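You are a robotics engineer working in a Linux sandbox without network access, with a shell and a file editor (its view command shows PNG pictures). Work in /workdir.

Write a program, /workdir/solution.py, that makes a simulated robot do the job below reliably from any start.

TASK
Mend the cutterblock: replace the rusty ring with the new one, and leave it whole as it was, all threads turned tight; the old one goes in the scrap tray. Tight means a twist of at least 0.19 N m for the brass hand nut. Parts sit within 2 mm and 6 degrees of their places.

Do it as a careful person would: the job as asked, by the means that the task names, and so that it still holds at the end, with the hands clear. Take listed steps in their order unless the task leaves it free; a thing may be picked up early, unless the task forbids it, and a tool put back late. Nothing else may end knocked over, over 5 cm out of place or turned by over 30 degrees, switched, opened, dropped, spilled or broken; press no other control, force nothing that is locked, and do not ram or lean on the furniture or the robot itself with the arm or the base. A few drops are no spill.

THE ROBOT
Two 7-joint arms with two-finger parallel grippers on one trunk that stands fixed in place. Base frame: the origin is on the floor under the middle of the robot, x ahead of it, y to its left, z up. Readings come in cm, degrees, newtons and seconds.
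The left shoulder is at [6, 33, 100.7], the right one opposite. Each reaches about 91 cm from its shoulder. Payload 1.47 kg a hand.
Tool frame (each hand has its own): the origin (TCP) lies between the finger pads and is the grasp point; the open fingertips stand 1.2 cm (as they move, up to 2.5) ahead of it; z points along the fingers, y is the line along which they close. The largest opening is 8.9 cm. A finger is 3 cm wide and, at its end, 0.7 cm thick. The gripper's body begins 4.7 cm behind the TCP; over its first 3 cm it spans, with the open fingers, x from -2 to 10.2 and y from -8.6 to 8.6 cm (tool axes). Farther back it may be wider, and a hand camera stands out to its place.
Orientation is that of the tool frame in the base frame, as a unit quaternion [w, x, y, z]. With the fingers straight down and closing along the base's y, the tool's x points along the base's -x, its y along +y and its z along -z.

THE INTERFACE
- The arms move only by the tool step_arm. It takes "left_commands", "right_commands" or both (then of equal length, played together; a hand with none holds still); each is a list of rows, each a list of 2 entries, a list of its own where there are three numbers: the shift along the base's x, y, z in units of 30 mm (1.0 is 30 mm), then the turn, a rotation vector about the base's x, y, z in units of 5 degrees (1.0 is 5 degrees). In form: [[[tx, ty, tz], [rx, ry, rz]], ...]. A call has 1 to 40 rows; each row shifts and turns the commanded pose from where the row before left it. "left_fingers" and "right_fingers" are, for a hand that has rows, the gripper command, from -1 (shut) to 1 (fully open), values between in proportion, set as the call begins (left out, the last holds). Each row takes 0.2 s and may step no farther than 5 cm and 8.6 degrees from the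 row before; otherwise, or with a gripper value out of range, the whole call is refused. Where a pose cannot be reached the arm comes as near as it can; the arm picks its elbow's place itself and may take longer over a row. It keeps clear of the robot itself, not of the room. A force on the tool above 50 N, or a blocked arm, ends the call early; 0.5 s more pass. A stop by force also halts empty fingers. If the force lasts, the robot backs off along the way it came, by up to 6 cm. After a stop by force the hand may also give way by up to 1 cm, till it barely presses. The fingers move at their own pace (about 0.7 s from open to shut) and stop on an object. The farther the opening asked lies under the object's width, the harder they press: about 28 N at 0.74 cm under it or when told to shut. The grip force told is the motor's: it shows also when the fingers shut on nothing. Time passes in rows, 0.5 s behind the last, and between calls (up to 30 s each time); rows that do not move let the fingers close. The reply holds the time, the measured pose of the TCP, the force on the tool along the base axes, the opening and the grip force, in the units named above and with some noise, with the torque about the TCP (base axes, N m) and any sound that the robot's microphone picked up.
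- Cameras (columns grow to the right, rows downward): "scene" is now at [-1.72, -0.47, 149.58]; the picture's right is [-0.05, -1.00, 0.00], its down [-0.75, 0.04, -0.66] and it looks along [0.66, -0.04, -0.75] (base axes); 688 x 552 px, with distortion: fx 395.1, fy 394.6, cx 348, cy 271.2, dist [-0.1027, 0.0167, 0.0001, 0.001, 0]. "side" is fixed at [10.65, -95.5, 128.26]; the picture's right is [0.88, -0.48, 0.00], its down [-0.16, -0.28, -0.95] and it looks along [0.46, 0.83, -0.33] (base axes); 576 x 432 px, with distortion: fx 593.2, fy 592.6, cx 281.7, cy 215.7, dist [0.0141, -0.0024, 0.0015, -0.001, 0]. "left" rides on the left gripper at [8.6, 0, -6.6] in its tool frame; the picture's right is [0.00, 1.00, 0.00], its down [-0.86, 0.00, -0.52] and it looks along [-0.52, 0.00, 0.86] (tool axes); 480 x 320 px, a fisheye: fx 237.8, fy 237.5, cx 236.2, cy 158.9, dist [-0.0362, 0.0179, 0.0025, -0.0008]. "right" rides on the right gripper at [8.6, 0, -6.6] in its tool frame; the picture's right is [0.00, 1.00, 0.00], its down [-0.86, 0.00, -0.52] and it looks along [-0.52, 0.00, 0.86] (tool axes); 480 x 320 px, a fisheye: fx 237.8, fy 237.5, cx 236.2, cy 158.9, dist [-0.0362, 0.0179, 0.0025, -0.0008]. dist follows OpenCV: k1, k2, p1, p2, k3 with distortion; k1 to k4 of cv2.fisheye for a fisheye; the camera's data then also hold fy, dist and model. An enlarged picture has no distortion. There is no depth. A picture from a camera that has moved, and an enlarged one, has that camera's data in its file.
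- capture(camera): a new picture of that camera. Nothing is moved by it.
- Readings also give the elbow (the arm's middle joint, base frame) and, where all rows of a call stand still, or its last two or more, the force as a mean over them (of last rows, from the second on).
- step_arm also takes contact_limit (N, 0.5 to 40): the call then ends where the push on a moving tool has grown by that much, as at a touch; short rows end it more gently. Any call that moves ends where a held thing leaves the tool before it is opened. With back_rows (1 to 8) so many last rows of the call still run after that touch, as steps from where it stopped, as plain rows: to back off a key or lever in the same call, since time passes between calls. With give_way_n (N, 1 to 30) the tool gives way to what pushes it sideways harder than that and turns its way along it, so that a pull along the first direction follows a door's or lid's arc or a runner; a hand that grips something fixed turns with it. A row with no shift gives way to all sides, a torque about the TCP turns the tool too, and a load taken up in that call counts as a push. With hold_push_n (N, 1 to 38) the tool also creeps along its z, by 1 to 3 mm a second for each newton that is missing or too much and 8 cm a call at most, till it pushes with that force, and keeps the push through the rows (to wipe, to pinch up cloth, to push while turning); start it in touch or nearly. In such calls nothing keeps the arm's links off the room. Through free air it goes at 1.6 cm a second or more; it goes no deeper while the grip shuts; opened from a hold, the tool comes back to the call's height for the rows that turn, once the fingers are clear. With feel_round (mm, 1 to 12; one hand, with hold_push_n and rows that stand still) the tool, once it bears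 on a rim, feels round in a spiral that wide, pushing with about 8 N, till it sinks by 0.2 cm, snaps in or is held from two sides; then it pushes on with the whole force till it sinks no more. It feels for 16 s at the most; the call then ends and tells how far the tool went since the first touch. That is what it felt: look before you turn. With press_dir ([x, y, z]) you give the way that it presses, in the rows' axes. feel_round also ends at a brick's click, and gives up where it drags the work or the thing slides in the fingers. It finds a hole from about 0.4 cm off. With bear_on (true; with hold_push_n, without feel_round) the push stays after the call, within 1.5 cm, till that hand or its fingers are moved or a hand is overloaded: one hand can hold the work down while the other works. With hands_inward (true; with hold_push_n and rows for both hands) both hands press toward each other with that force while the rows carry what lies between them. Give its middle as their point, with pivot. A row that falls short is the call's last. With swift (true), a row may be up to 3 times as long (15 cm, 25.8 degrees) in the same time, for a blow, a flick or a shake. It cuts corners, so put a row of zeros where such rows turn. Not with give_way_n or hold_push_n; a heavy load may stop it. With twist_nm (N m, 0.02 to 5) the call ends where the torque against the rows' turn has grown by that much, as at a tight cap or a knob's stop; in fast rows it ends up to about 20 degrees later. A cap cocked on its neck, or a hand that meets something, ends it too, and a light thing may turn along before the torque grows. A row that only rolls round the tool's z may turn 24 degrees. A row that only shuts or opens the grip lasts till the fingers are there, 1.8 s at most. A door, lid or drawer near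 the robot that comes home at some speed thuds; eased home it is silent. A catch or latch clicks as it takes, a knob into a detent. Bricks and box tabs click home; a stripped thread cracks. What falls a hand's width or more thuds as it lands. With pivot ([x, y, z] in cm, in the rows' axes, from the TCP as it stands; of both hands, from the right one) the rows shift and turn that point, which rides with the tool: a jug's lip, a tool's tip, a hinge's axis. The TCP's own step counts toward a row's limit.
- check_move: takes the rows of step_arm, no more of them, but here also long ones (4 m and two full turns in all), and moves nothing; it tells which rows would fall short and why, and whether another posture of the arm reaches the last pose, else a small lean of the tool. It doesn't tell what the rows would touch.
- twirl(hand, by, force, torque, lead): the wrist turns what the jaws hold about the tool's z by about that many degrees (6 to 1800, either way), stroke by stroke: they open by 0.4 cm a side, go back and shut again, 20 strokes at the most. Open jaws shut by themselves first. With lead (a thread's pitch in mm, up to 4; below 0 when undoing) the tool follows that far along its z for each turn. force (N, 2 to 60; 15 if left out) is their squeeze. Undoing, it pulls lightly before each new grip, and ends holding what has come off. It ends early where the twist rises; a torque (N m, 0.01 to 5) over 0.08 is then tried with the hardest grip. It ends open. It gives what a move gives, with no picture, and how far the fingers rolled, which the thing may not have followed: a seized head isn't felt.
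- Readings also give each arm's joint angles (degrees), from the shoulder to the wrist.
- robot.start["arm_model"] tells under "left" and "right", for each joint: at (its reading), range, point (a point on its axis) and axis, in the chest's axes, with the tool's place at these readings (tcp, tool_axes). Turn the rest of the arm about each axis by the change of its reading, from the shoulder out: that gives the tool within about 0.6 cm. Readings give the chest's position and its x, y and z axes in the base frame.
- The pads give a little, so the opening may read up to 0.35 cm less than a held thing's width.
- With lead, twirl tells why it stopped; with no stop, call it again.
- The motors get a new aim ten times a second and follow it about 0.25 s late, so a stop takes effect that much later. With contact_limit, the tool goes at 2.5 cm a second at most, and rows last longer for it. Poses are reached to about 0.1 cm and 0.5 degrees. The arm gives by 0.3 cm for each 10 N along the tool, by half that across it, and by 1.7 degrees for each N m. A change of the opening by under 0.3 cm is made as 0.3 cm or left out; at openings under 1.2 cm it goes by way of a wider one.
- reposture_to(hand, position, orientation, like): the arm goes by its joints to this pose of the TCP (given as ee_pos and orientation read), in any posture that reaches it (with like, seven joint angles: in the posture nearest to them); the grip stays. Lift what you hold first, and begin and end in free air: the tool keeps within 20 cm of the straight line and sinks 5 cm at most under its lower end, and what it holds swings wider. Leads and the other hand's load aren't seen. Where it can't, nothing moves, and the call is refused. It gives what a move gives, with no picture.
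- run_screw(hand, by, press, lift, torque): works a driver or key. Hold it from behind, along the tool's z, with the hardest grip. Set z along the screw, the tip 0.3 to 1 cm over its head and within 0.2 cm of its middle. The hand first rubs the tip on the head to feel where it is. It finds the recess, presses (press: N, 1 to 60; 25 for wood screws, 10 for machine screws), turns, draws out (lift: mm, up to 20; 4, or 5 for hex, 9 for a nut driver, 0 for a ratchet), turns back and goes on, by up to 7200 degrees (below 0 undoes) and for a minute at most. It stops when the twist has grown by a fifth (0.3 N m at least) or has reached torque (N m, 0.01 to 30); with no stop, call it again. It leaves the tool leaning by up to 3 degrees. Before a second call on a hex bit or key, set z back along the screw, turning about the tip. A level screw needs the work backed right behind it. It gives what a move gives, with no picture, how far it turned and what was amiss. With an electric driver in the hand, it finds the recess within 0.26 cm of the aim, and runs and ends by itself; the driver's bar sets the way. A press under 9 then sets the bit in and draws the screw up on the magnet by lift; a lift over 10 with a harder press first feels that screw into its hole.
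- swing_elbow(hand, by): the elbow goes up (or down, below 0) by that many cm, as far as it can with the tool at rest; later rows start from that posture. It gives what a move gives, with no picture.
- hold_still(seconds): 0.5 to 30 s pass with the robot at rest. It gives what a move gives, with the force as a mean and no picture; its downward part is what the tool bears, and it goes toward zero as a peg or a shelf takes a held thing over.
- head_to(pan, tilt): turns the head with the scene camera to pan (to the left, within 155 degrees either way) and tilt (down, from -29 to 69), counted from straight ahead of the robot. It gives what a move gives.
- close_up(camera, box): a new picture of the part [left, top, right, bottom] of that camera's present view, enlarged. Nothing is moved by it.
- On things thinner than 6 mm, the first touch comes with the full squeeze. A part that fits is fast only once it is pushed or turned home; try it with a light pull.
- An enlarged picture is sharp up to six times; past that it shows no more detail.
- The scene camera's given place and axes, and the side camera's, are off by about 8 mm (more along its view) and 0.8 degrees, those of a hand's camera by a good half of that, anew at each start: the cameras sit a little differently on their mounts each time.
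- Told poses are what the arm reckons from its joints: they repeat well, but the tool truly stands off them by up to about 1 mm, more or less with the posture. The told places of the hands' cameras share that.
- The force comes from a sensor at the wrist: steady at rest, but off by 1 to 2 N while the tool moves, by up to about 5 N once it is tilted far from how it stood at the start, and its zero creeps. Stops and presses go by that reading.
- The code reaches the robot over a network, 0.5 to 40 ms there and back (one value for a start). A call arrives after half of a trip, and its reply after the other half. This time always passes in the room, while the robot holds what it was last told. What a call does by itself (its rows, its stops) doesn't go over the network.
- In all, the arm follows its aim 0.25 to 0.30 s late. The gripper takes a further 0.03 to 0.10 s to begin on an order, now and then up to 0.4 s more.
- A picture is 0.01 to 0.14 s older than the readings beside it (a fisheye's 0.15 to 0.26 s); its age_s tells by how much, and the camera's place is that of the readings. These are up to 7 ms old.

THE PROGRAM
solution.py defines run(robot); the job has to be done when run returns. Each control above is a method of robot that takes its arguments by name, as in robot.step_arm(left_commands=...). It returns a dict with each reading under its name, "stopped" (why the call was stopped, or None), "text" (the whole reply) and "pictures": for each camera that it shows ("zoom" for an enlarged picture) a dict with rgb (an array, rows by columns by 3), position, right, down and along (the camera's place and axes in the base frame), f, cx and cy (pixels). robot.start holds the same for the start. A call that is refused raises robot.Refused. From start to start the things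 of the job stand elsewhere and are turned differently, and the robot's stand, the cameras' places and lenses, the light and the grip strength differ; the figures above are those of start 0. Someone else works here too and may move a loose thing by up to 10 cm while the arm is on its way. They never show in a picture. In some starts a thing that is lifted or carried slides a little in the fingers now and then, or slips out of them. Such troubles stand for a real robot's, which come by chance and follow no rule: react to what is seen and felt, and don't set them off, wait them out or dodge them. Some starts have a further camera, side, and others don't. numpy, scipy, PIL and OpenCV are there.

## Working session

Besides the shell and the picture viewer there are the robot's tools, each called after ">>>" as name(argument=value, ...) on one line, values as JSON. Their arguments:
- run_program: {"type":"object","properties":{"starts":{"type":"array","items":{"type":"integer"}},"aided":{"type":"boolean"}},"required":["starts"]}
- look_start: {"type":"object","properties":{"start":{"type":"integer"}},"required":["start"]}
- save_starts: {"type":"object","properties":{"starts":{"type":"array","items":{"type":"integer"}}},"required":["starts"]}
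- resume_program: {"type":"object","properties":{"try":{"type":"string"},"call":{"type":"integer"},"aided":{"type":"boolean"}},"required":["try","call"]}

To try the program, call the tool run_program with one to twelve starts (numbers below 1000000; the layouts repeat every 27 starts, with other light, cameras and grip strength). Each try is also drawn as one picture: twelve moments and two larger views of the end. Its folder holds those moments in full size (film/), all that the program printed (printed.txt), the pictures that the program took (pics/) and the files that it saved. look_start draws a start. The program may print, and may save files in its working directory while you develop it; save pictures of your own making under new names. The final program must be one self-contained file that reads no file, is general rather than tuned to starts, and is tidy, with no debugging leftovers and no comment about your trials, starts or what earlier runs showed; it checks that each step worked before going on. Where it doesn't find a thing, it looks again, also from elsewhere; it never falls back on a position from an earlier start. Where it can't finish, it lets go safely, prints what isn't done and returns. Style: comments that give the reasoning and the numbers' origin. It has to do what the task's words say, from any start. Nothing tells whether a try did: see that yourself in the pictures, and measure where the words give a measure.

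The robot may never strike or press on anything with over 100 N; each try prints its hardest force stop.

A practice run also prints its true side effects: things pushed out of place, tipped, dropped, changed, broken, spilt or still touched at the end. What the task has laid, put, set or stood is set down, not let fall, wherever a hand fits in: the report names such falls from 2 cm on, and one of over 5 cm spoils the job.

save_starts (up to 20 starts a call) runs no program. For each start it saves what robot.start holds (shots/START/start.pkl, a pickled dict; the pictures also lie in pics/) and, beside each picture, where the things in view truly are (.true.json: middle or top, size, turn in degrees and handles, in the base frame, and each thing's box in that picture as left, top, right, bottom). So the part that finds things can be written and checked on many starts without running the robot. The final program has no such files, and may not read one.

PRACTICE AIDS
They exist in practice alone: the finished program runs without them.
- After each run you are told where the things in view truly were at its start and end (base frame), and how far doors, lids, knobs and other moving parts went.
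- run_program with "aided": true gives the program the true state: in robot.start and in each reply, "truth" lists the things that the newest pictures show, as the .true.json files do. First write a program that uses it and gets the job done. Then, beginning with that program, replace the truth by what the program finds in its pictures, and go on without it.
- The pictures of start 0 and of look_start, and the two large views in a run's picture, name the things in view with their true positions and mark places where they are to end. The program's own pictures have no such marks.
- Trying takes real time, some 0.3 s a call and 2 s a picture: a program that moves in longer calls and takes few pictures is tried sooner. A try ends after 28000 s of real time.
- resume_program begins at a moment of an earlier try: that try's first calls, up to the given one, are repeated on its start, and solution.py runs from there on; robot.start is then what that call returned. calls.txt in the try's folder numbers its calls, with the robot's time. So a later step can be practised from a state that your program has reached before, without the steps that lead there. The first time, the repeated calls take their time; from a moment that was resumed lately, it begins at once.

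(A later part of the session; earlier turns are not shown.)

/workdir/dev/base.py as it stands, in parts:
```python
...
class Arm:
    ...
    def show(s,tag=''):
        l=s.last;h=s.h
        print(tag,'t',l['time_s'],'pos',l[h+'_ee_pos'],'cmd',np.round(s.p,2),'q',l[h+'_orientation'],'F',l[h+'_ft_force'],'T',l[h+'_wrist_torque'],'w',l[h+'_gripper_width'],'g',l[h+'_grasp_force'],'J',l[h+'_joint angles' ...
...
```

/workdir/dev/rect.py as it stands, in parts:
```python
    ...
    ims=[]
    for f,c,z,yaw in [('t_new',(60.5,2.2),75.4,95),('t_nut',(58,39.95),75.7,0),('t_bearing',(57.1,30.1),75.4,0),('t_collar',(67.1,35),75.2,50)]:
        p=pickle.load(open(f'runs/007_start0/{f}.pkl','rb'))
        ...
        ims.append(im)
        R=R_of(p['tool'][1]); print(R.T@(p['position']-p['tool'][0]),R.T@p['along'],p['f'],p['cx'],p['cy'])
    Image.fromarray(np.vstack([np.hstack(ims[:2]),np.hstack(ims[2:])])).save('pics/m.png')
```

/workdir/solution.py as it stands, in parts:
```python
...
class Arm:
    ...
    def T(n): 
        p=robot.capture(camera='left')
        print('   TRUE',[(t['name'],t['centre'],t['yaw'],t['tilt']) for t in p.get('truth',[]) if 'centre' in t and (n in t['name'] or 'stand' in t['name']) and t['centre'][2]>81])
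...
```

```bash
cd /workdir; mkdir -p src; cat > src/a_geometry.py <<'EOF'
import cv2
import numpy as np
from scipy import ndimage
from scipy.optimize import least_squares
from scipy.spatial.transform import Rotation

UP = np.array([0.0, 0.0, 1.0])


# ---------------------------------------------------------------- geometry

def unit(v):
    v = np.asarray(v, float)
    return v / (np.linalg.norm(v, axis=-1, keepdims=True) + 1e-12)


def turn(axis, degrees):
    return Rotation.from_rotvec(unit(axis) * np.radians(degrees)).as_matrix()


def rotvec(matrix):
    return np.degrees(Rotation.from_matrix(matrix).as_rotvec())


def from_rotvec(degrees):
    return Rotation.from_rotvec(np.radians(degrees)).as_matrix()


def heading(degrees):
    a = np.radians(degrees)
    return np.stack([np.cos(a), np.sin(a), np.zeros_like(a)], -1)


def bearing_of(v):
    return float(np.degrees(np.arctan2(v[1], v[0])))


def wrap(degrees, period=360.0):
    return (degrees + period / 2) % period - period / 2


def angle_between(a, b):
    return float(np.degrees(np.arccos(np.clip(unit(a) @ unit(b), -1, 1))))


def flat(v):
    return np.array([v[0], v[1], 0.0])


def at_height(v, z):
    return np.array([v[0], v[1], z], float)


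class Pose:
    """A place p and the axes R (as columns) of a part or of the tool."""

    def __init__(self, p, R=None):
        self.p = np.array(p, float)
        self.R = np.eye(3) if R is None else np.array(R, float)

    def __matmul__(self, other):
        return Pose(self.p + self.R @ other.p, self.R @ other.R)

    def inverse(self):
        return Pose(-self.R.T @ self.p, self.R.T)

    def apply(self, points):
        return np.asarray(points) @ self.R.T + self.p

    def shifted(self, by):
        return Pose(self.p + by, self.R)

    def raised(self, by):
        return Pose(self.p + UP * by, self.R)

    def spun(self, degrees):
        """Turned about its own z."""
        return Pose(self.p, self.R @ turn(UP, degrees))

    @property
    def axis(self):
        return self.R[:, 2]

    @property
    def yaw(self):
        return bearing_of(self.R[:, 0])

    @property
    def tilt(self):
        return angle_between(self.axis, UP)


def level(p, yaw=0.0):
    return Pose(p, turn(UP, yaw))

EOF
cat > src/b_parts.py <<'EOF'

# ---------------------------------------------------------------- the parts
# Sizes were measured on enlarged pictures of the parts and with the jaws.

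DOG_HEIGHT = 0.4        # two dogs on each ring engage a slot under the next part
SLOT_ANGLE = -20.0      # a ring's slot against its own dogs: this makes the spiral
G = dict(ring_r=2.85, ring_bore=1.0, gul_d=2.85, gul_r=0.4, gul_a=46.0, cut_in=2.59, cut_out=2.78, cut_a=25.0, cut_h=0.6,
         dog0=1.3, dog1=2.2, dog_w=0.28, slot_w=0.32, slot_h=0.45, col_r=2.45, col_bore=1.0,
         b_r=2.3, b_o=1.96, b_i=1.43, b_bore=1.0, nut_r=2.07, nut_bore=0.82, fl_d=2.35, fl_r=0.4, nut_h=1.2)


class Shape:
    """A disc with a bore, as the edges that a camera can see on it.

    The origin is in the middle of the gripped body and z points to the top
    face. Each edge point keeps the normals of the two faces that meet there:
    it shows when either of them faces the camera.
    """

    def __init__(self, name, radius, bore, height, period, foot=0.0):
        self.name, self.radius, self.bore, self.height = name, radius, bore, height
        self.period = period            # the turn after which it looks the same; 0 if round
        self.below = height / 2 + foot  # from the origin down to what it stands on
        self.above = height / 2
        self.rows = np.zeros((0, 13))

    def add(self, points, tangents, first, second, weight=1.0):
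        n = len(points)
        columns = [np.broadcast_to(c, (n, 3)) for c in (points, unit(tangents), first, second)]
        self.rows = np.vstack([self.rows, np.hstack(columns + [np.full((n, 1), weight)])])

    def arc(self, radius, z, start=0.0, end=360.0, centre=(0, 0, 0), rim=False, weight=1.0):
        """An arc on the face at z; a rim also shows from the side."""
        n = max(2, int(np.radians(end - start) * radius / 0.16))
        a = start + (np.arange(n) + 0.5) / n * (end - start)
        face = UP * np.sign(z)
        self.add(np.add(centre, heading(a) * radius + UP * z), heading(a + 90), face,
                 heading(a) if rim else face, weight)

    def line(self, a, b, angle, first, second=None, weight=1.0):
        """A straight edge from a to b, the whole turned by angle about z."""
        R = turn(UP, angle)
        a, b = R @ a, R @ b
        n = max(2, int(np.linalg.norm(b - a) / 0.14))
        s = ((np.arange(n) + 0.5) / n)[:, None]
        self.add(a + s * (b - a), b - a, R @ first, R @ (first if second is None else second), weight)

    def slot(self, angle, weight):
        """The cross slot in the underside, with its two mouths in the rim."""
        w, low, out = G['slot_w'], -self.above, np.array([1.0, 0, 0])
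        r, high = np.sqrt(self.radius ** 2 - w * w), low + G['slot_h']
        for a in (angle, angle + 180):
            self.line([r, -w, high], [r, w, high], a, out, weight=weight)
            for y in (-w, w):
                self.line([r, y, low], [r, y, high], a, out, weight=weight)
                self.line([self.bore, y, low], [r, y, low], a, -UP)


def ring_shape():
    s = Shape("ring", G['ring_r'], G['ring_bore'], 1.4, 180)
    h, out, side = s.above, np.array([1.0, 0, 0]), np.array([0, 1.0, 0])
    for z in (h, -h):
        s.arc(s.bore, z)
    for a in range(0, 360, 90):
        # Round the rim: a square cutter, its chip gullet, then plain rim.
        c, w = a + G['cut_a'], G['cut_h']
        for z in (h, -h):
            s.arc(s.radius, z, a + 55, a + 102 if z > 0 or a % 180 == 0 else a + 62, rim=True)
            s.arc(G['gul_r'], z, a + G['gul_a'] + 105, a + G['gul_a'] + 255, heading(a + G['gul_a']) * G['gul_d'])
            s.line([G['cut_in'], -w, z], [G['cut_in'], w, z], c, UP * np.sign(z))
            s.line([G['cut_out'], -w, w * np.sign(z)], [G['cut_out'], w, w * np.sign(z)], c, out)
        for y in (-w, w):
            s.line([G['cut_out'], y, -w], [G['cut_out'], y, w], c, out)
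    for a in (0, 180):
        near, far, w, top = G['dog0'], G['dog1'], G['dog_w'], h + DOG_HEIGHT
        for x, n in ((near, -out), (far, out)):
            s.line([x, -w, top], [x, w, top], a, n)
            s.line([x, -w, h], [x, w, h], a, n)
        for y, n in ((-w, -side), (w, side)):
            s.line([near, y, top], [far, y, top], a, UP, n)
            s.line([near, y, h], [far, y, h], a, n)
    s.slot(SLOT_ANGLE, 1.0)
    return s


def collar_shape():
    s = Shape("collar", G['col_r'], G['col_bore'], 1.2, 180)
    s.arc(s.radius, s.above, rim=True)
    s.arc(s.bore, s.above)
    for a in (0, 180):
        s.arc(s.radius, -s.above, a + 8, a + 172, rim=True)
        s.arc(s.bore, -s.above, a + 19, a + 161)
    s.slot(0, 3.0)      # the slot is all that tells its turn, so it counts more
    return s


def bearing_shape():
    s = Shape("bearing", G['b_r'], G['b_bore'], 1.4, 0)
    for z in (s.above, -s.above):
        s.arc(s.radius, z, rim=True, weight=0.3)    # rounded and mirror-bright: a vague edge
        s.arc(s.bore, z, weight=0.3)
        s.arc(G['b_o'], z)                              # the red seal's two borders
        s.arc(G['b_i'], z)
    return s


def nut_shape():
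    s = Shape("nut", G['nut_r'], G['nut_bore'], G['nut_h'], 30, foot=0.5)
    s.arc(s.bore, s.above, weight=2.0)
    s.arc(s.bore, -s.below, weight=2.0)
    for a in range(0, 360, 30):
        for z in (s.above, -s.above):
            s.arc(s.radius, z, a + 8, a + 22, rim=True)
            s.arc(G['fl_r'], z, a + 140, a + 220, heading(a) * G['fl_d'])
    return s


RING, COLLAR, BEARING, NUT = ring_shape(), collar_shape(), bearing_shape(), nut_shape()

EOF
cat > src/c_vision.py <<'EOF'

# ---------------------------------------------------------------- pictures

class View:
    """A picture together with its camera's pose (x right, y down, z along the view)."""

    def __init__(self, picture, correction=None):
        self.data = picture
        self.rgb = picture["rgb"]
        axes = np.column_stack([picture["right"], picture["down"], picture["along"]])
        self.told = Pose(picture["position"], Rotation.from_matrix(axes).as_matrix())
        self.correct(correction)
        self.focal = np.array([picture["f"], picture.get("fy", picture["f"])])
        self.centre = np.array([picture["cx"], picture["cy"]])
        # Logarithms make contrast independent of exposure and colour cast;
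        # the 12 keeps the grain of black parts from counting as edges.
        self.log = np.log(self.rgb.astype(np.float32) + 12)
        self.slopes = {}

    def correct(self, correction):
        self.camera = self.told if correction is None else self.told @ correction

    def project(self, points):
        q = (np.asarray(points, float) - self.camera.p) @ self.camera.R
        xy, z, k = q[..., :2], q[..., 2:], self.data.get("dist")
        if self.data.get("model") == "fisheye":
            r = np.linalg.norm(xy, axis=-1, keepdims=True) + 1e-9
            t = np.arctan2(r, z)
            s = t * t
            xy = xy / r * t * (1 + s * (k[0] + s * (k[1] + s * (k[2] + s * k[3]))))
        else:
            xy = xy / np.maximum(z, 1e-3)
            if k is not None:
                s = np.minimum((xy * xy).sum(-1, keepdims=True), 2.0)
                tangential = np.array([k[3], k[2]])
                xy = (xy * (1 + s * (k[0] + s * (k[1] + s * k[4])) + 2 * (xy @ tangential)[..., None])
                      + s * tangential)
        return xy * self.focal + self.centre

    def contains(self, uv, margin=2):
        h, w = self.rgb.shape[:2]
        return ((uv[..., 0] > margin) & (uv[..., 0] < w - 1 - margin)
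                & (uv[..., 1] > margin) & (uv[..., 1] < h - 1 - margin))

    def pixels_per_cm(self, point):
        return self.focal[0] / np.linalg.norm(point - self.camera.p)

    @staticmethod
    def sample(image, uv):
        shape, flat_uv = uv.shape[:-1], uv.reshape(-1, 2).astype(np.float32)
        n = len(flat_uv)
        grid = np.pad(flat_uv, ((0, -n % 1024), (0, 0))).reshape(-1, 1024, 2)   # remap wants a 2-D map
        out = cv2.remap(image, grid, None, cv2.INTER_LINEAR, borderMode=cv2.BORDER_REPLICATE)
        return out.reshape(grid.shape[0] * 1024, -1)[:n].reshape(shape + image.shape[2:])

    def tones(self, blur):
        """Per pixel: brightness, redness and blueness, all as logarithms."""
        r, g, b = cv2.split(cv2.GaussianBlur(self.log, (0, 0), blur))
        return cv2.merge([(r + 2 * g + b) / 4, r - g, b - g])

    def slope(self, blur):
        """The structure tensor (xx, xy, yy), scaled so that a step of 1 in tone gives 1."""
        blur = round(2 * blur) / 2
        if blur not in self.slopes:
            tones = self.tones(blur) * np.float32([1, 2, 1.5])   # hue steps are small but telling
            scale = np.sqrt(2 * np.pi * (blur * blur + 1)) / 8
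            gx, gy = (cv2.Sobel(tones, cv2.CV_32F, i, 1 - i, scale=scale) for i in (1, 0))
            self.slopes[blur] = cv2.merge([(gx * gx).sum(2), (gx * gy).sum(2), (gy * gy).sum(2)])
        return self.slopes[blur]

    def edge_strength(self, uv, normal, blur):
        """How strongly the tone steps across the given normals, less its change along the edge."""
        t = self.sample(self.slope(blur), uv)
        nx, ny = normal[..., 0], normal[..., 1]
        across = np.maximum(t[..., 0] * nx * nx + 2 * t[..., 1] * nx * ny + t[..., 2] * ny * ny, 0)
        along = np.maximum(t[..., 0] + t[..., 2] - across, 0)
        return np.maximum(np.sqrt(across) - 1.5 * np.sqrt(along), 0)


def hidden_by(blockers, eye, points):
    """Which points lie behind one of the blockers, each (pose, radius, lowest z, highest z)."""
    hidden = np.zeros(points.shape[:-1], bool)
    for pose, radius, low, high in blockers:
        a, b = pose.inverse().apply(eye), pose.inverse().apply(points)
        d = b - a
        dz = np.where(np.abs(d[..., 2]) < 1e-6, 1e-6, d[..., 2])
        t0, t1 = (low - a[2]) / dz, (high - a[2]) / dz
        t0, t1 = np.maximum(np.minimum(t0, t1), 0), np.minimum(np.maximum(t0, t1), 0.995)
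        t = np.clip(-(d[..., :2] @ a[:2]) / ((d[..., :2] ** 2).sum(-1) + 1e-9), t0, t1)
        hidden |= (t0 < t1) & (np.linalg.norm(a[:2] + t[..., None] * d[..., :2], axis=-1) < radius)
    return hidden


def outline(view, shape, places, axes, blockers=(), stride=1):
    """For many poses of a shape: its edge points' pixels, normals and weights (0 if unseen)."""
    rows = shape.rows[::stride]
    points, tangents, first, second = (rows[:, i:i + 3] @ axes.transpose(0, 2, 1) for i in (0, 3, 6, 9))
    points = points + places[:, None]
    sight = unit(view.camera.p - points)
    facing = np.maximum((first * sight).sum(-1), (second * sight).sum(-1))
    uv = view.project(points)
    along = unit(view.project(points + 0.02 * tangents) - uv)
    seen = view.contains(uv) & ~hidden_by(blockers, view.camera.p, points)
    weight = rows[:, 12] * seen * np.clip((facing - 0.05) / 0.15, 0, 1)
    return uv, np.stack([-along[..., 1], along[..., 0]], -1), weight


def match(views, shape, places, axes, blur_cm, blockers=(), stride=1):
    """For many poses: the share (0 to 1) of the shape's visible edges that the pictures show."""
    hit, total = np.zeros(len(places)), np.zeros(len(places))
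    for view in views:
        blur = np.clip(blur_cm * view.pixels_per_cm(places[0]), 1, 8)
        for i in range(0, len(places), 1500):
            part = slice(i, i + 1500)
            uv, normal, weight = outline(view, shape, places[part], axes[part], blockers, stride)
            s = view.edge_strength(uv, normal, blur) ** 2
            hit[part] += (weight * s / (s + 0.07 ** 2)).sum(1)    # a step of 7 % counts half
            total[part] += weight.sum(1)
    # A pose that shows only a few edges must not win on those few.
    return hit / np.maximum(total, 0.22 * len(views) * shape.rows[::stride, 12].sum())


def score(views, shape, pose, blockers=()):
    return float(match(views, shape, pose.p[None], pose.R[None], 0.02, blockers)[0])


def trace(view, shape, pose, reach_cm, blockers=()):
    """Looks for the true edge beside each model point; gives points, pixels, normals, weights."""
    uv, normal, weight = (a[0] for a in outline(view, shape, pose.p[None], pose.R[None], blockers))
    keep = weight > 0
    uv, normal, weight, points = uv[keep], normal[keep], weight[keep], shape.rows[keep, :3]
    if not keep.any():
        return points, uv, normal, weight
    scale = view.pixels_per_cm(pose.p)
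    reach = max(2.5, reach_cm * scale)
    steps = np.linspace(-reach, reach, 25)
    s = view.edge_strength(uv[:, None] + steps[:, None] * normal[:, None], normal[:, None],
                           np.clip(0.02 * scale, 1, 3))
    # Of several edges the nearer is likelier, unless it is much fainter.
    peak = (s[:, 1:-1] >= s[:, :-2]) & (s[:, 1:-1] >= s[:, 2:])
    merit = peak * s[:, 1:-1] / (s[:, 1:-1] + 0.1) * np.exp(-(steps[1:-1] / reach) ** 2)
    k, i = merit.argmax(1) + 1, np.arange(len(s))
    a, b, c = s[i, k - 1], s[i, k], s[i, k + 1]
    shift = steps[k] + (steps[1] - steps[0]) * np.clip((c - a) / (2 * (2 * b - a - c) + 1e-9), -1, 1)
    weight = weight * (merit.max(1) > 0) * b * b / (b * b + 0.07 ** 2)
    return points, uv + shift[:, None] * normal, normal, weight


def misfit(view, pose, traced):
    """Weighted distances (cm) of the model's edges from the traced ones."""
    points, uv, normal, weight = traced
    gap = ((view.project(pose.apply(points)) - uv) * normal).sum(1) / view.pixels_per_cm(pose.p)
    return gap, weight


def nudged(pose, frame, x):
    """The pose shifted by x[:3] cm and turned by x[3:] degrees, both in the frame's axes."""
    return Pose(pose.p + frame @ x[:3], from_rotvec(frame @ x[3:]) @ pose.R)


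def refine(views, shape, pose, frame, spread, blockers=(), reaches=(0.2, 0.12, 0.07, 0.05)):
    """Pulls a roughly right pose onto the edges; spread is the doubt on each of the six freedoms."""
    free = np.flatnonzero(np.array(spread) > 0)
    doubt = np.array(spread, float)[free]
    for reach in reaches:
        traces = [(v, trace(v, shape, pose, reach, blockers)) for v in views]
        for _ in range(3):
            def gaps(x):
                return np.concatenate([misfit(v, nudged(pose, frame, x), t)[0] for v, t in traces])
            gap = gaps(np.zeros(6))
            weight = np.concatenate([t[3] for _, t in traces]) / (1 + (gap / (reach / 3)) ** 2) ** 2
            J = np.column_stack([(gaps(np.eye(6)[k] * 0.01) - gap) / 0.01 for k in free])
            # An edge point is good to about 0.5 mm, given that neighbours err alike.
            x = np.zeros(6)
            x[free] = np.linalg.solve(J.T @ (J * weight[:, None]) + np.diag((0.05 / doubt) ** 2),
                                      -J.T @ (gap * weight))
            pose = nudged(pose, frame, x)
    return pose

EOF
cat > dev/lib.py <<'EOF'
import glob,pickle
for _f in sorted(glob.glob('/workdir/src/[a-z]_*.py')): exec(compile(open(_f).read(),_f,'exec'),globals())
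from PIL import Image
def draw(view,items,scale=1,gain=1.3):
    im=np.clip(view.rgb*gain,0,255).astype(np.uint8); im=cv2.resize(im,None,fx=scale,fy=scale,interpolation=cv2.INTER_CUBIC)
    for it in items:
        shape,pose=it[:2]; bl=it[2] if len(it)>2 else ()
        uv,n,w=(a[0] for a in outline(view,shape,pose.p[None],pose.R[None],bl))
        for p,ww in zip(uv,w):
            if ww>0: cv2.circle(im,(int(((p[0]+.5)*scale-.5)*16),int(((p[1]+.5)*scale-.5)*16)),16,(0,255,255),-1,cv2.LINE_AA,4)
    return im
def sheet(ims,out,cols=4):
    H=max(i.shape[0] for i in ims);W=max(i.shape[1] for i in ims); rows=-(-len(ims)//cols)
    M=np.zeros((H*rows,W*cols,3),np.uint8)
    for k,i in enumerate(ims): M[k//cols*H:k//cols*H+i.shape[0],k%cols*W:k%cols*W+i.shape[1]]=i
    Image.fromarray(M).save(out)
def text(im,t,y=14):
    cv2.putText(im,t,(3,y),cv2.FONT_HERSHEY_SIMPLEX,0.45,(255,255,0),1,cv2.LINE_AA); return im
EOF
cat > dev/calib0.py <<'EOF'
exec(open('/workdir/dev/lib.py').read())
D='/workdir/runs/007_start0/'
data=[('t_new','ring',(60.5,2.2,74.7),95),('t_top','ring',(55,20,74.7),48),('t_nut','nut',(58,39.95,75.1),89),('t_bearing','bearing',(57.1,30.1,74.7),0),('t_collar','collar',(67.1,35,74.6),50),
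('a_bearing','bearing',(69.5,17,86.5),0),('a_collar','collar',(69.5,17,85.2),50),('a_top','ring',(69.5,17,83.9),50),('a_rusty','ring',(69.5,17,82.5),30),('a_bare','ring',(69.5,17,81.1),10)]
S={'ring':RING,'nut':NUT,'bearing':BEARING,'collar':COLLAR}
ims=[]
for f,k,c,yaw in data:
    v=View(pickle.load(open(D+f+'.pkl','rb'))); sh=S[k]
    bl=[(level((69.5,17,0)),0.95,70,88.4)] if f[0]=='a' else []
    g=np.mgrid[-.8:.81:.08,-.8:.81:.08,-1:.31:.13].reshape(3,-1).T+c
    m=match([v],sh,g,np.repeat(turn(UP,yaw)[None],len(g),0),0.06,bl,2)
    p=level(g[m.argmax()],yaw); s0=score([v],sh,p,bl)
    p=refine([v],sh,p,np.eye(3),[1,1,1,0,0,5],bl)
    print(f,np.round(m.max(),2),round(s0,2),round(score([v],sh,p,bl),2),np.round(v.camera.R.T@(p.p-c),2),np.round(v.camera.R.T@(c-v.camera.p),1),round(p.yaw-yaw,1))
    ims.append(draw(v,[(sh,p,bl)]))
sheet(ims,'/workdir/pics/m.png',4)
EOF
time python3 dev/calib0.py
```

```text
t_new 0.76 0.67 0.8 [-0.29  0.39  1.03] [ 0.1  1.1 14.4] -0.3
t_top 0.77 0.75 0.81 [-0.04  0.25  0.81] [-0.1  1.  15.1] -1.0
t_nut 0.97 0.88 0.97 [-0.17  0.4   0.92] [-0.1  1.2 14.4] 0.7
t_bearing 0.97 0.88 0.94 [-0.05  0.2   0.92] [-0.1  1.4 14.8] -0.1
t_collar 0.84 0.74 0.86 [0.01 0.25 0.85] [-0.1  1.2 14.9] 0.2
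a_bearing 0.99 0.97 0.97 [-0.05  0.3   1.01] [-0.1  0.7 15.6] -0.0
a_collar 0.6 0.21 0.75 [-0.39  0.77  0.96] [-0.1 -0.2 16.8] 0.3
a_top 0.83 0.74 0.84 [-0.07  0.42  0.9 ] [-0.1 -0.9 17.9] -0.8
a_rusty 0.8 0.66 0.8 [-0.02  0.37  0.87] [-0.1 -1.7 19. ] -0.1
a_bare 0.79 0.78 0.81 [-0.13  0.27  0.83] [-0.1 -1.6 19.4] -0.5
real	0m14.256s
user	0m10.767s
sys	0m3.522s
```

View /workdir/pics/m.png

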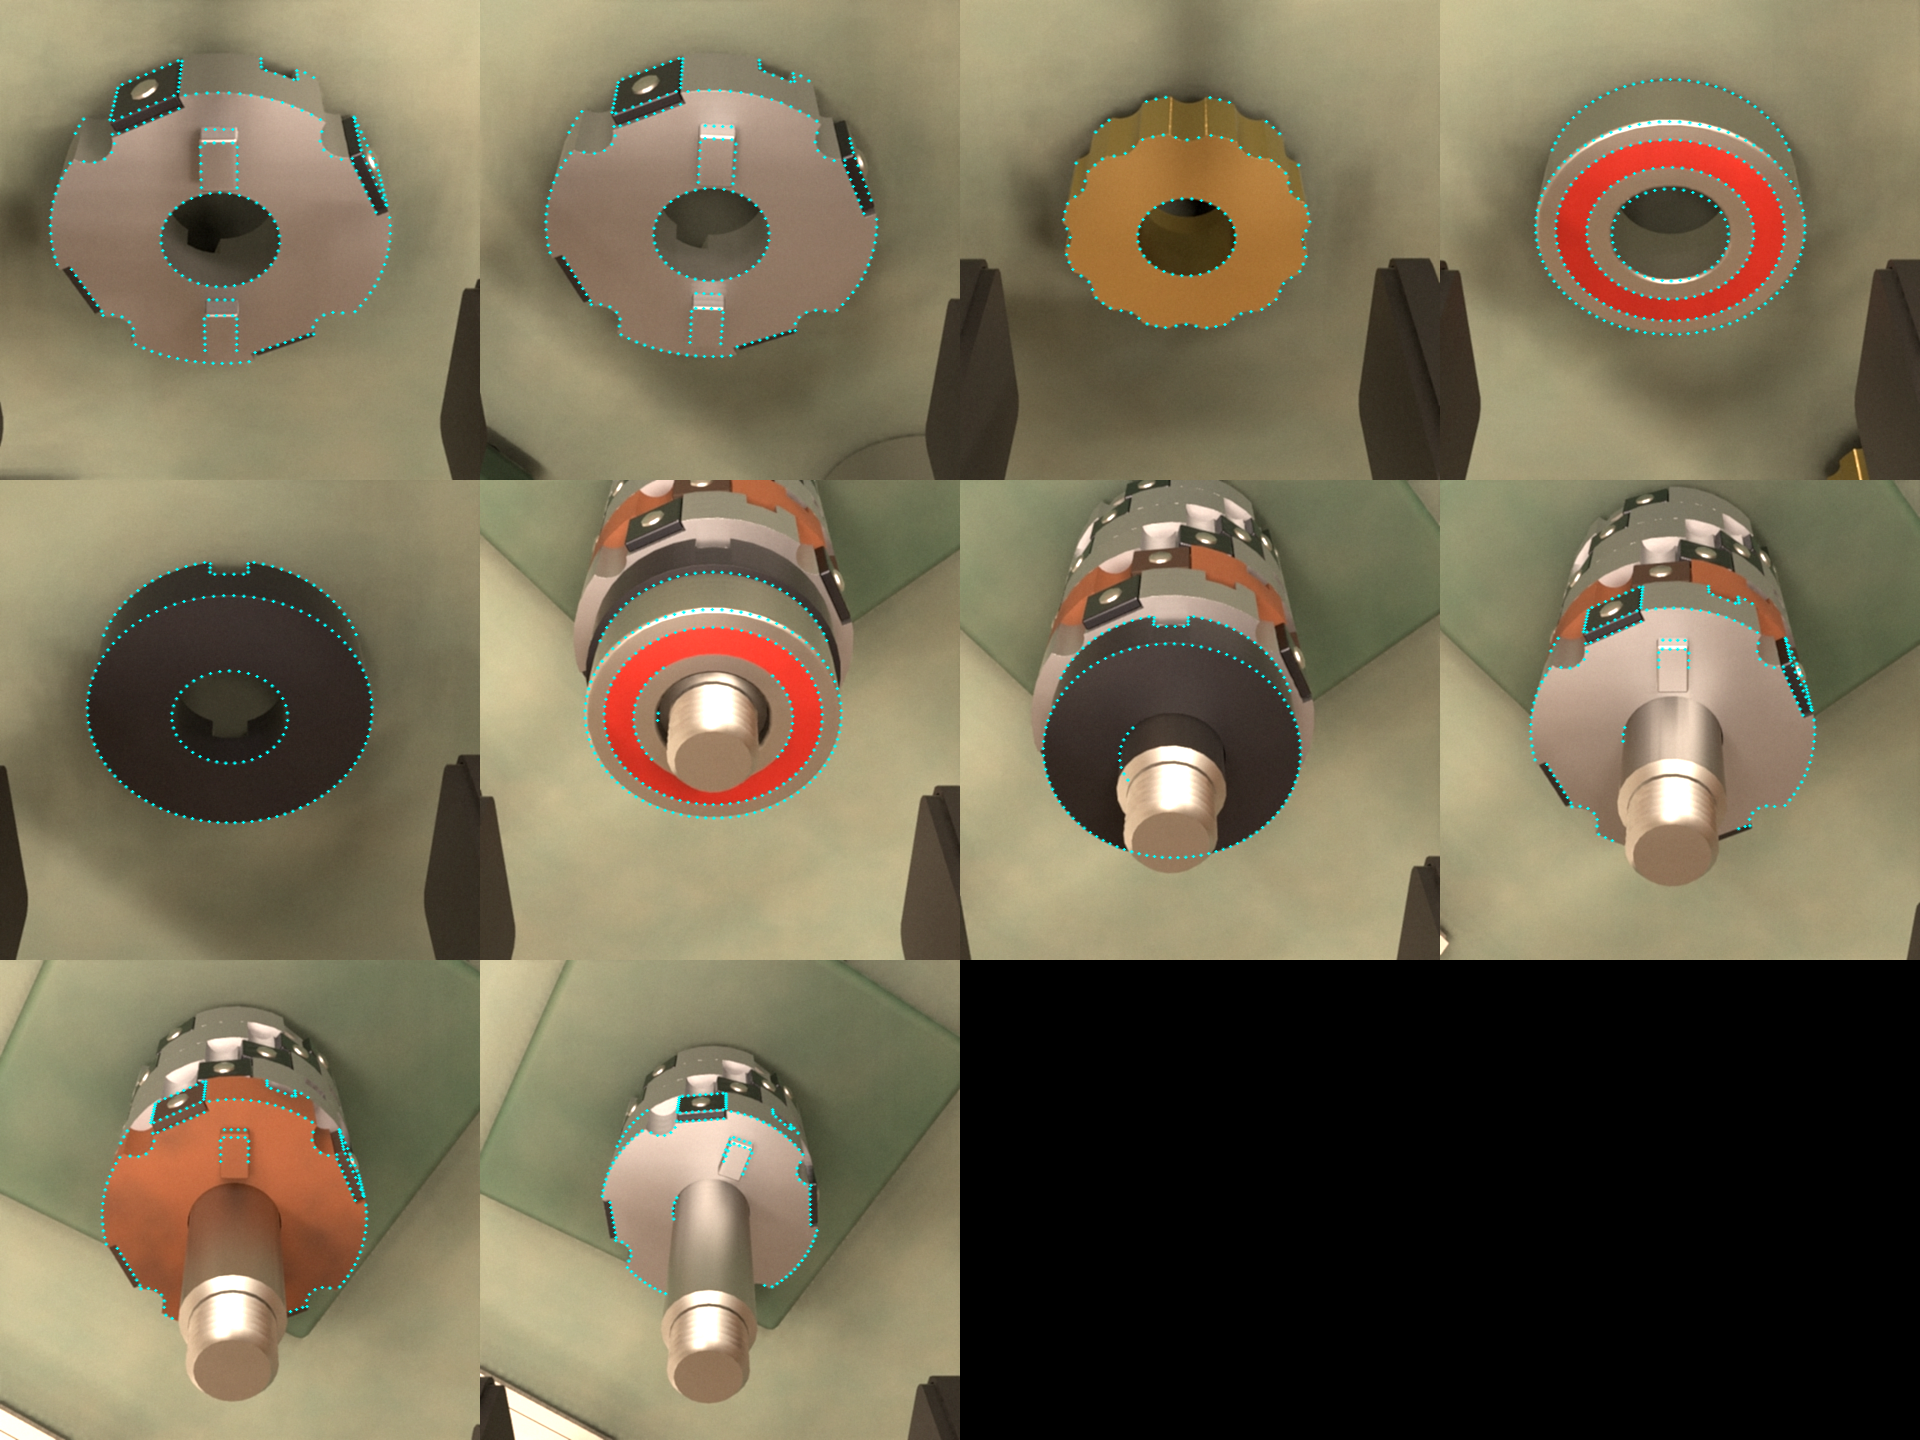

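```bash
cd /workdir && ls -la . dev src runs && cat src/a_geometry.py src/b_parts.py
```

```text
.:
total 64
drwxr-xr-x  8 agent agent  4096 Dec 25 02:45 .
drwxr-xr-x 22 root  root   4096 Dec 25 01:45 ..
-rw-r--r--  1 agent agent 22572 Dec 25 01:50 all_truth.txt
drwxr-xr-x  2 agent agent  4096 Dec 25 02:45 dev
drwxr-xr-x  2 agent agent  4096 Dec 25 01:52 pics
drwxr-xr-x 10 agent agent  4096 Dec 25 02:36 runs
drwxr-xr-x 29 agent agent  4096 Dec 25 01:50 shots
-rw-r--r--  1 agent agent  5798 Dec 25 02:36 solution.py
drwxr-xr-x  2 agent agent  4096 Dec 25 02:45 src
drwxr-xr-x  3 agent agent  4096 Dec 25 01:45 start0

dev:
total 32
drwxr-xr-x 2 agent agent 4096 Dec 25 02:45 .
drwxr-xr-x 8 agent agent 4096 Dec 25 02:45 ..
-rw-r--r-- 1 agent agent 3388 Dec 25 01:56 base.py
-rw-r--r-- 1 agent agent 1145 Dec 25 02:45 calib0.py
-rw-r--r-- 1 agent agent  856 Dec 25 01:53 kin.py
-rw-r--r-- 1 agent agent 1049 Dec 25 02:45 lib.py
-rw-r--r-- 1 agent agent  698 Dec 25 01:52 mont.py
-rw-r--r-- 1 agent agent 1066 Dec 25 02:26 rect.py

runs:
total 40
drwxr-xr-x 10 agent agent 4096 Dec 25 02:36 .
drwxr-xr-x  8 agent agent 4096 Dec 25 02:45 ..
drwxr-xr-x  4 agent agent 4096 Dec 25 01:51 003_start0
drwxr-xr-x  4 agent agent 4096 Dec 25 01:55 004_start0
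drwxr-xr-x  4 agent agent 4096 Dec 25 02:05 005_start0
drwxr-xr-x  4 agent agent 4096 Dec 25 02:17 006_start0
drwxr-xr-x  4 agent agent 4096 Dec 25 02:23 007_start0
drwxr-xr-x  4 agent agent 4096 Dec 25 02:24 008_start0
drwxr-xr-x  4 agent agent 4096 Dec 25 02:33 009_start0
drwxr-xr-x  4 agent agent 4096 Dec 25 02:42 010_start0

src:
total 32
drwxr-xr-x 2 agent agent 4096 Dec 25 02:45 .
drwxr-xr-x 8 agent agent 4096 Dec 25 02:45 ..
-rw-r--r-- 1 agent agent 2175 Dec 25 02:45 a_geometry.py
-rw-r--r-- 1 agent agent 5561 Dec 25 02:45 b_parts.py
-rw-r--r-- 1 agent agent 9173 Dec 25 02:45 c_vision.py
import cv2
import numpy as np
from scipy import ndimage
from scipy.optimize import least_squares
from scipy.spatial.transform import Rotation

UP = np.array([0.0, 0.0, 1.0])


# ---------------------------------------------------------------- geometry

def unit(v):
    v = np.asarray(v, float)
    return v / (np.linalg.norm(v, axis=-1, keepdims=True) + 1e-12)


def turn(axis, degrees):
    return Rotation.from_rotvec(unit(axis) * np.radians(degrees)).as_matrix()


def rotvec(matrix):
    return np.degrees(Rotation.from_matrix(matrix).as_rotvec())


def from_rotvec(degrees):
    return Rotation.from_rotvec(np.radians(degrees)).as_matrix()


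def heading(degrees):
    a = np.radians(degrees)
    return np.stack([np.cos(a), np.sin(a), np.zeros_like(a)], -1)


def bearing_of(v):
    return float(np.degrees(np.arctan2(v[1], v[0])))


def wrap(degrees, period=360.0):
    return (degrees + period / 2) % period - period / 2


def angle_between(a, b):
    return float(np.degrees(np.arccos(np.clip(unit(a) @ unit(b), -1, 1))))


def flat(v):
    return np.array([v[0], v[1], 0.0])


def at_height(v, z):
    return np.array([v[0], v[1], z], float)


class Pose:
    """A place p and the axes R (as columns) of a part or of the tool."""

    def __init__(self, p, R=None):
        self.p = np.array(p, float)
        self.R = np.eye(3) if R is None else np.array(R, float)

    def __matmul__(self, other):
        return Pose(self.p + self.R @ other.p, self.R @ other.R)

    def inverse(self):
        return Pose(-self.R.T @ self.p, self.R.T)

    def apply(self, points):
        return np.asarray(points) @ self.R.T + self.p

    def shifted(self, by):
        return Pose(self.p + by, self.R)

    def raised(self, by):
        return Pose(self.p + UP * by, self.R)

    def spun(self, degrees):
        """Turned about its own z."""
        return Pose(self.p, self.R @ turn(UP, degrees))

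    @property
    def axis(self):
        return self.R[:, 2]

    @property
    def yaw(self):
        return bearing_of(self.R[:, 0])

    @property
    def tilt(self):
        return angle_between(self.axis, UP)


def level(p, yaw=0.0):
    return Pose(p, turn(UP, yaw))


# ---------------------------------------------------------------- the parts
# Sizes were measured on enlarged pictures of the parts and with the jaws.

DOG_HEIGHT = 0.4        # two dogs on each ring engage a slot under the next part
SLOT_ANGLE = -20.0      # a ring's slot against its own dogs: this makes the spiral
G = dict(ring_r=2.85, ring_bore=1.0, gul_d=2.85, gul_r=0.4, gul_a=46.0, cut_in=2.59, cut_out=2.78, cut_a=25.0, cut_h=0.6,
         dog0=1.3, dog1=2.2, dog_w=0.28, slot_w=0.32, slot_h=0.45, col_r=2.45, col_bore=1.0,
         b_r=2.3, b_o=1.96, b_i=1.43, b_bore=1.0, nut_r=2.07, nut_bore=0.82, fl_d=2.35, fl_r=0.4, nut_h=1.2)


class Shape:
    """A disc with a bore, as the edges that a camera can see on it.

    The origin is in the middle of the gripped body and z points to the top
    face. Each edge point keeps the normals of the two faces that meet there:
    it shows when either of them faces the camera.
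    """

    def __init__(self, name, radius, bore, height, period, foot=0.0):
        self.name, self.radius, self.bore, self.height = name, radius, bore, height
        self.period = period            # the turn after which it looks the same; 0 if round
        self.below = height / 2 + foot  # from the origin down to what it stands on
        self.above = height / 2
        self.rows = np.zeros((0, 13))

    def add(self, points, tangents, first, second, weight=1.0):
        n = len(points)
        columns = [np.broadcast_to(c, (n, 3)) for c in (points, unit(tangents), first, second)]
        self.rows = np.vstack([self.rows, np.hstack(columns + [np.full((n, 1), weight)])])

    def arc(self, radius, z, start=0.0, end=360.0, centre=(0, 0, 0), rim=False, weight=1.0):
        """An arc on the face at z; a rim also shows from the side."""
        n = max(2, int(np.radians(end - start) * radius / 0.16))
        a = start + (np.arange(n) + 0.5) / n * (end - start)
        face = UP * np.sign(z)
        self.add(np.add(centre, heading(a) * radius + UP * z), heading(a + 90), face,
                 heading(a) if rim else face, weight)

    def line(self, a, b, angle, first, second=None, weight=1.0):
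        """A straight edge from a to b, the whole turned by angle about z."""
        R = turn(UP, angle)
        a, b = R @ a, R @ b
        n = max(2, int(np.linalg.norm(b - a) / 0.14))
        s = ((np.arange(n) + 0.5) / n)[:, None]
        self.add(a + s * (b - a), b - a, R @ first, R @ (first if second is None else second), weight)

    def slot(self, angle, weight):
        """The cross slot in the underside, with its two mouths in the rim."""
        w, low, out = G['slot_w'], -self.above, np.array([1.0, 0, 0])
        r, high = np.sqrt(self.radius ** 2 - w * w), low + G['slot_h']
        for a in (angle, angle + 180):
            self.line([r, -w, high], [r, w, high], a, out, weight=weight)
            for y in (-w, w):
                self.line([r, y, low], [r, y, high], a, out, weight=weight)
                self.line([self.bore, y, low], [r, y, low], a, -UP)


def ring_shape():
    s = Shape("ring", G['ring_r'], G['ring_bore'], 1.4, 180)
    h, out, side = s.above, np.array([1.0, 0, 0]), np.array([0, 1.0, 0])
    for z in (h, -h):
        s.arc(s.bore, z)
    for a in range(0, 360, 90):
        # Round the rim: a square cutter, its chip gullet, then plain rim.
        c, w = a + G['cut_a'], G['cut_h']
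        for z in (h, -h):
            s.arc(s.radius, z, a + 55, a + 102 if z > 0 or a % 180 == 0 else a + 62, rim=True)
            s.arc(G['gul_r'], z, a + G['gul_a'] + 105, a + G['gul_a'] + 255, heading(a + G['gul_a']) * G['gul_d'])
            s.line([G['cut_in'], -w, z], [G['cut_in'], w, z], c, UP * np.sign(z))
            s.line([G['cut_out'], -w, w * np.sign(z)], [G['cut_out'], w, w * np.sign(z)], c, out)
        for y in (-w, w):
            s.line([G['cut_out'], y, -w], [G['cut_out'], y, w], c, out)
    for a in (0, 180):
        near, far, w, top = G['dog0'], G['dog1'], G['dog_w'], h + DOG_HEIGHT
        for x, n in ((near, -out), (far, out)):
            s.line([x, -w, top], [x, w, top], a, n)
            s.line([x, -w, h], [x, w, h], a, n)
        for y, n in ((-w, -side), (w, side)):
            s.line([near, y, top], [far, y, top], a, UP, n)
            s.line([near, y, h], [far, y, h], a, n)
    s.slot(SLOT_ANGLE, 1.0)
    return s


def collar_shape():
    s = Shape("collar", G['col_r'], G['col_bore'], 1.2, 180)
    s.arc(s.radius, s.above, rim=True)
    s.arc(s.bore, s.above)
    for a in (0, 180):
        s.arc(s.radius, -s.above, a + 8, a + 172, rim=True)
        s.arc(s.bore, -s.above, a + 19, a + 161)
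    s.slot(0, 3.0)      # the slot is all that tells its turn, so it counts more
    return s


def bearing_shape():
    s = Shape("bearing", G['b_r'], G['b_bore'], 1.4, 0)
    for z in (s.above, -s.above):
        s.arc(s.radius, z, rim=True, weight=0.3)    # rounded and mirror-bright: a vague edge
        s.arc(s.bore, z, weight=0.3)
        s.arc(G['b_o'], z)                              # the red seal's two borders
        s.arc(G['b_i'], z)
    return s


def nut_shape():
    s = Shape("nut", G['nut_r'], G['nut_bore'], G['nut_h'], 30, foot=0.5)
    s.arc(s.bore, s.above, weight=2.0)
    s.arc(s.bore, -s.below, weight=2.0)
    for a in range(0, 360, 30):
        for z in (s.above, -s.above):
            s.arc(s.radius, z, a + 8, a + 22, rim=True)
            s.arc(G['fl_r'], z, a + 140, a + 220, heading(a) * G['fl_d'])
    return s


RING, COLLAR, BEARING, NUT = ring_shape(), collar_shape(), bearing_shape(), nut_shape()
```

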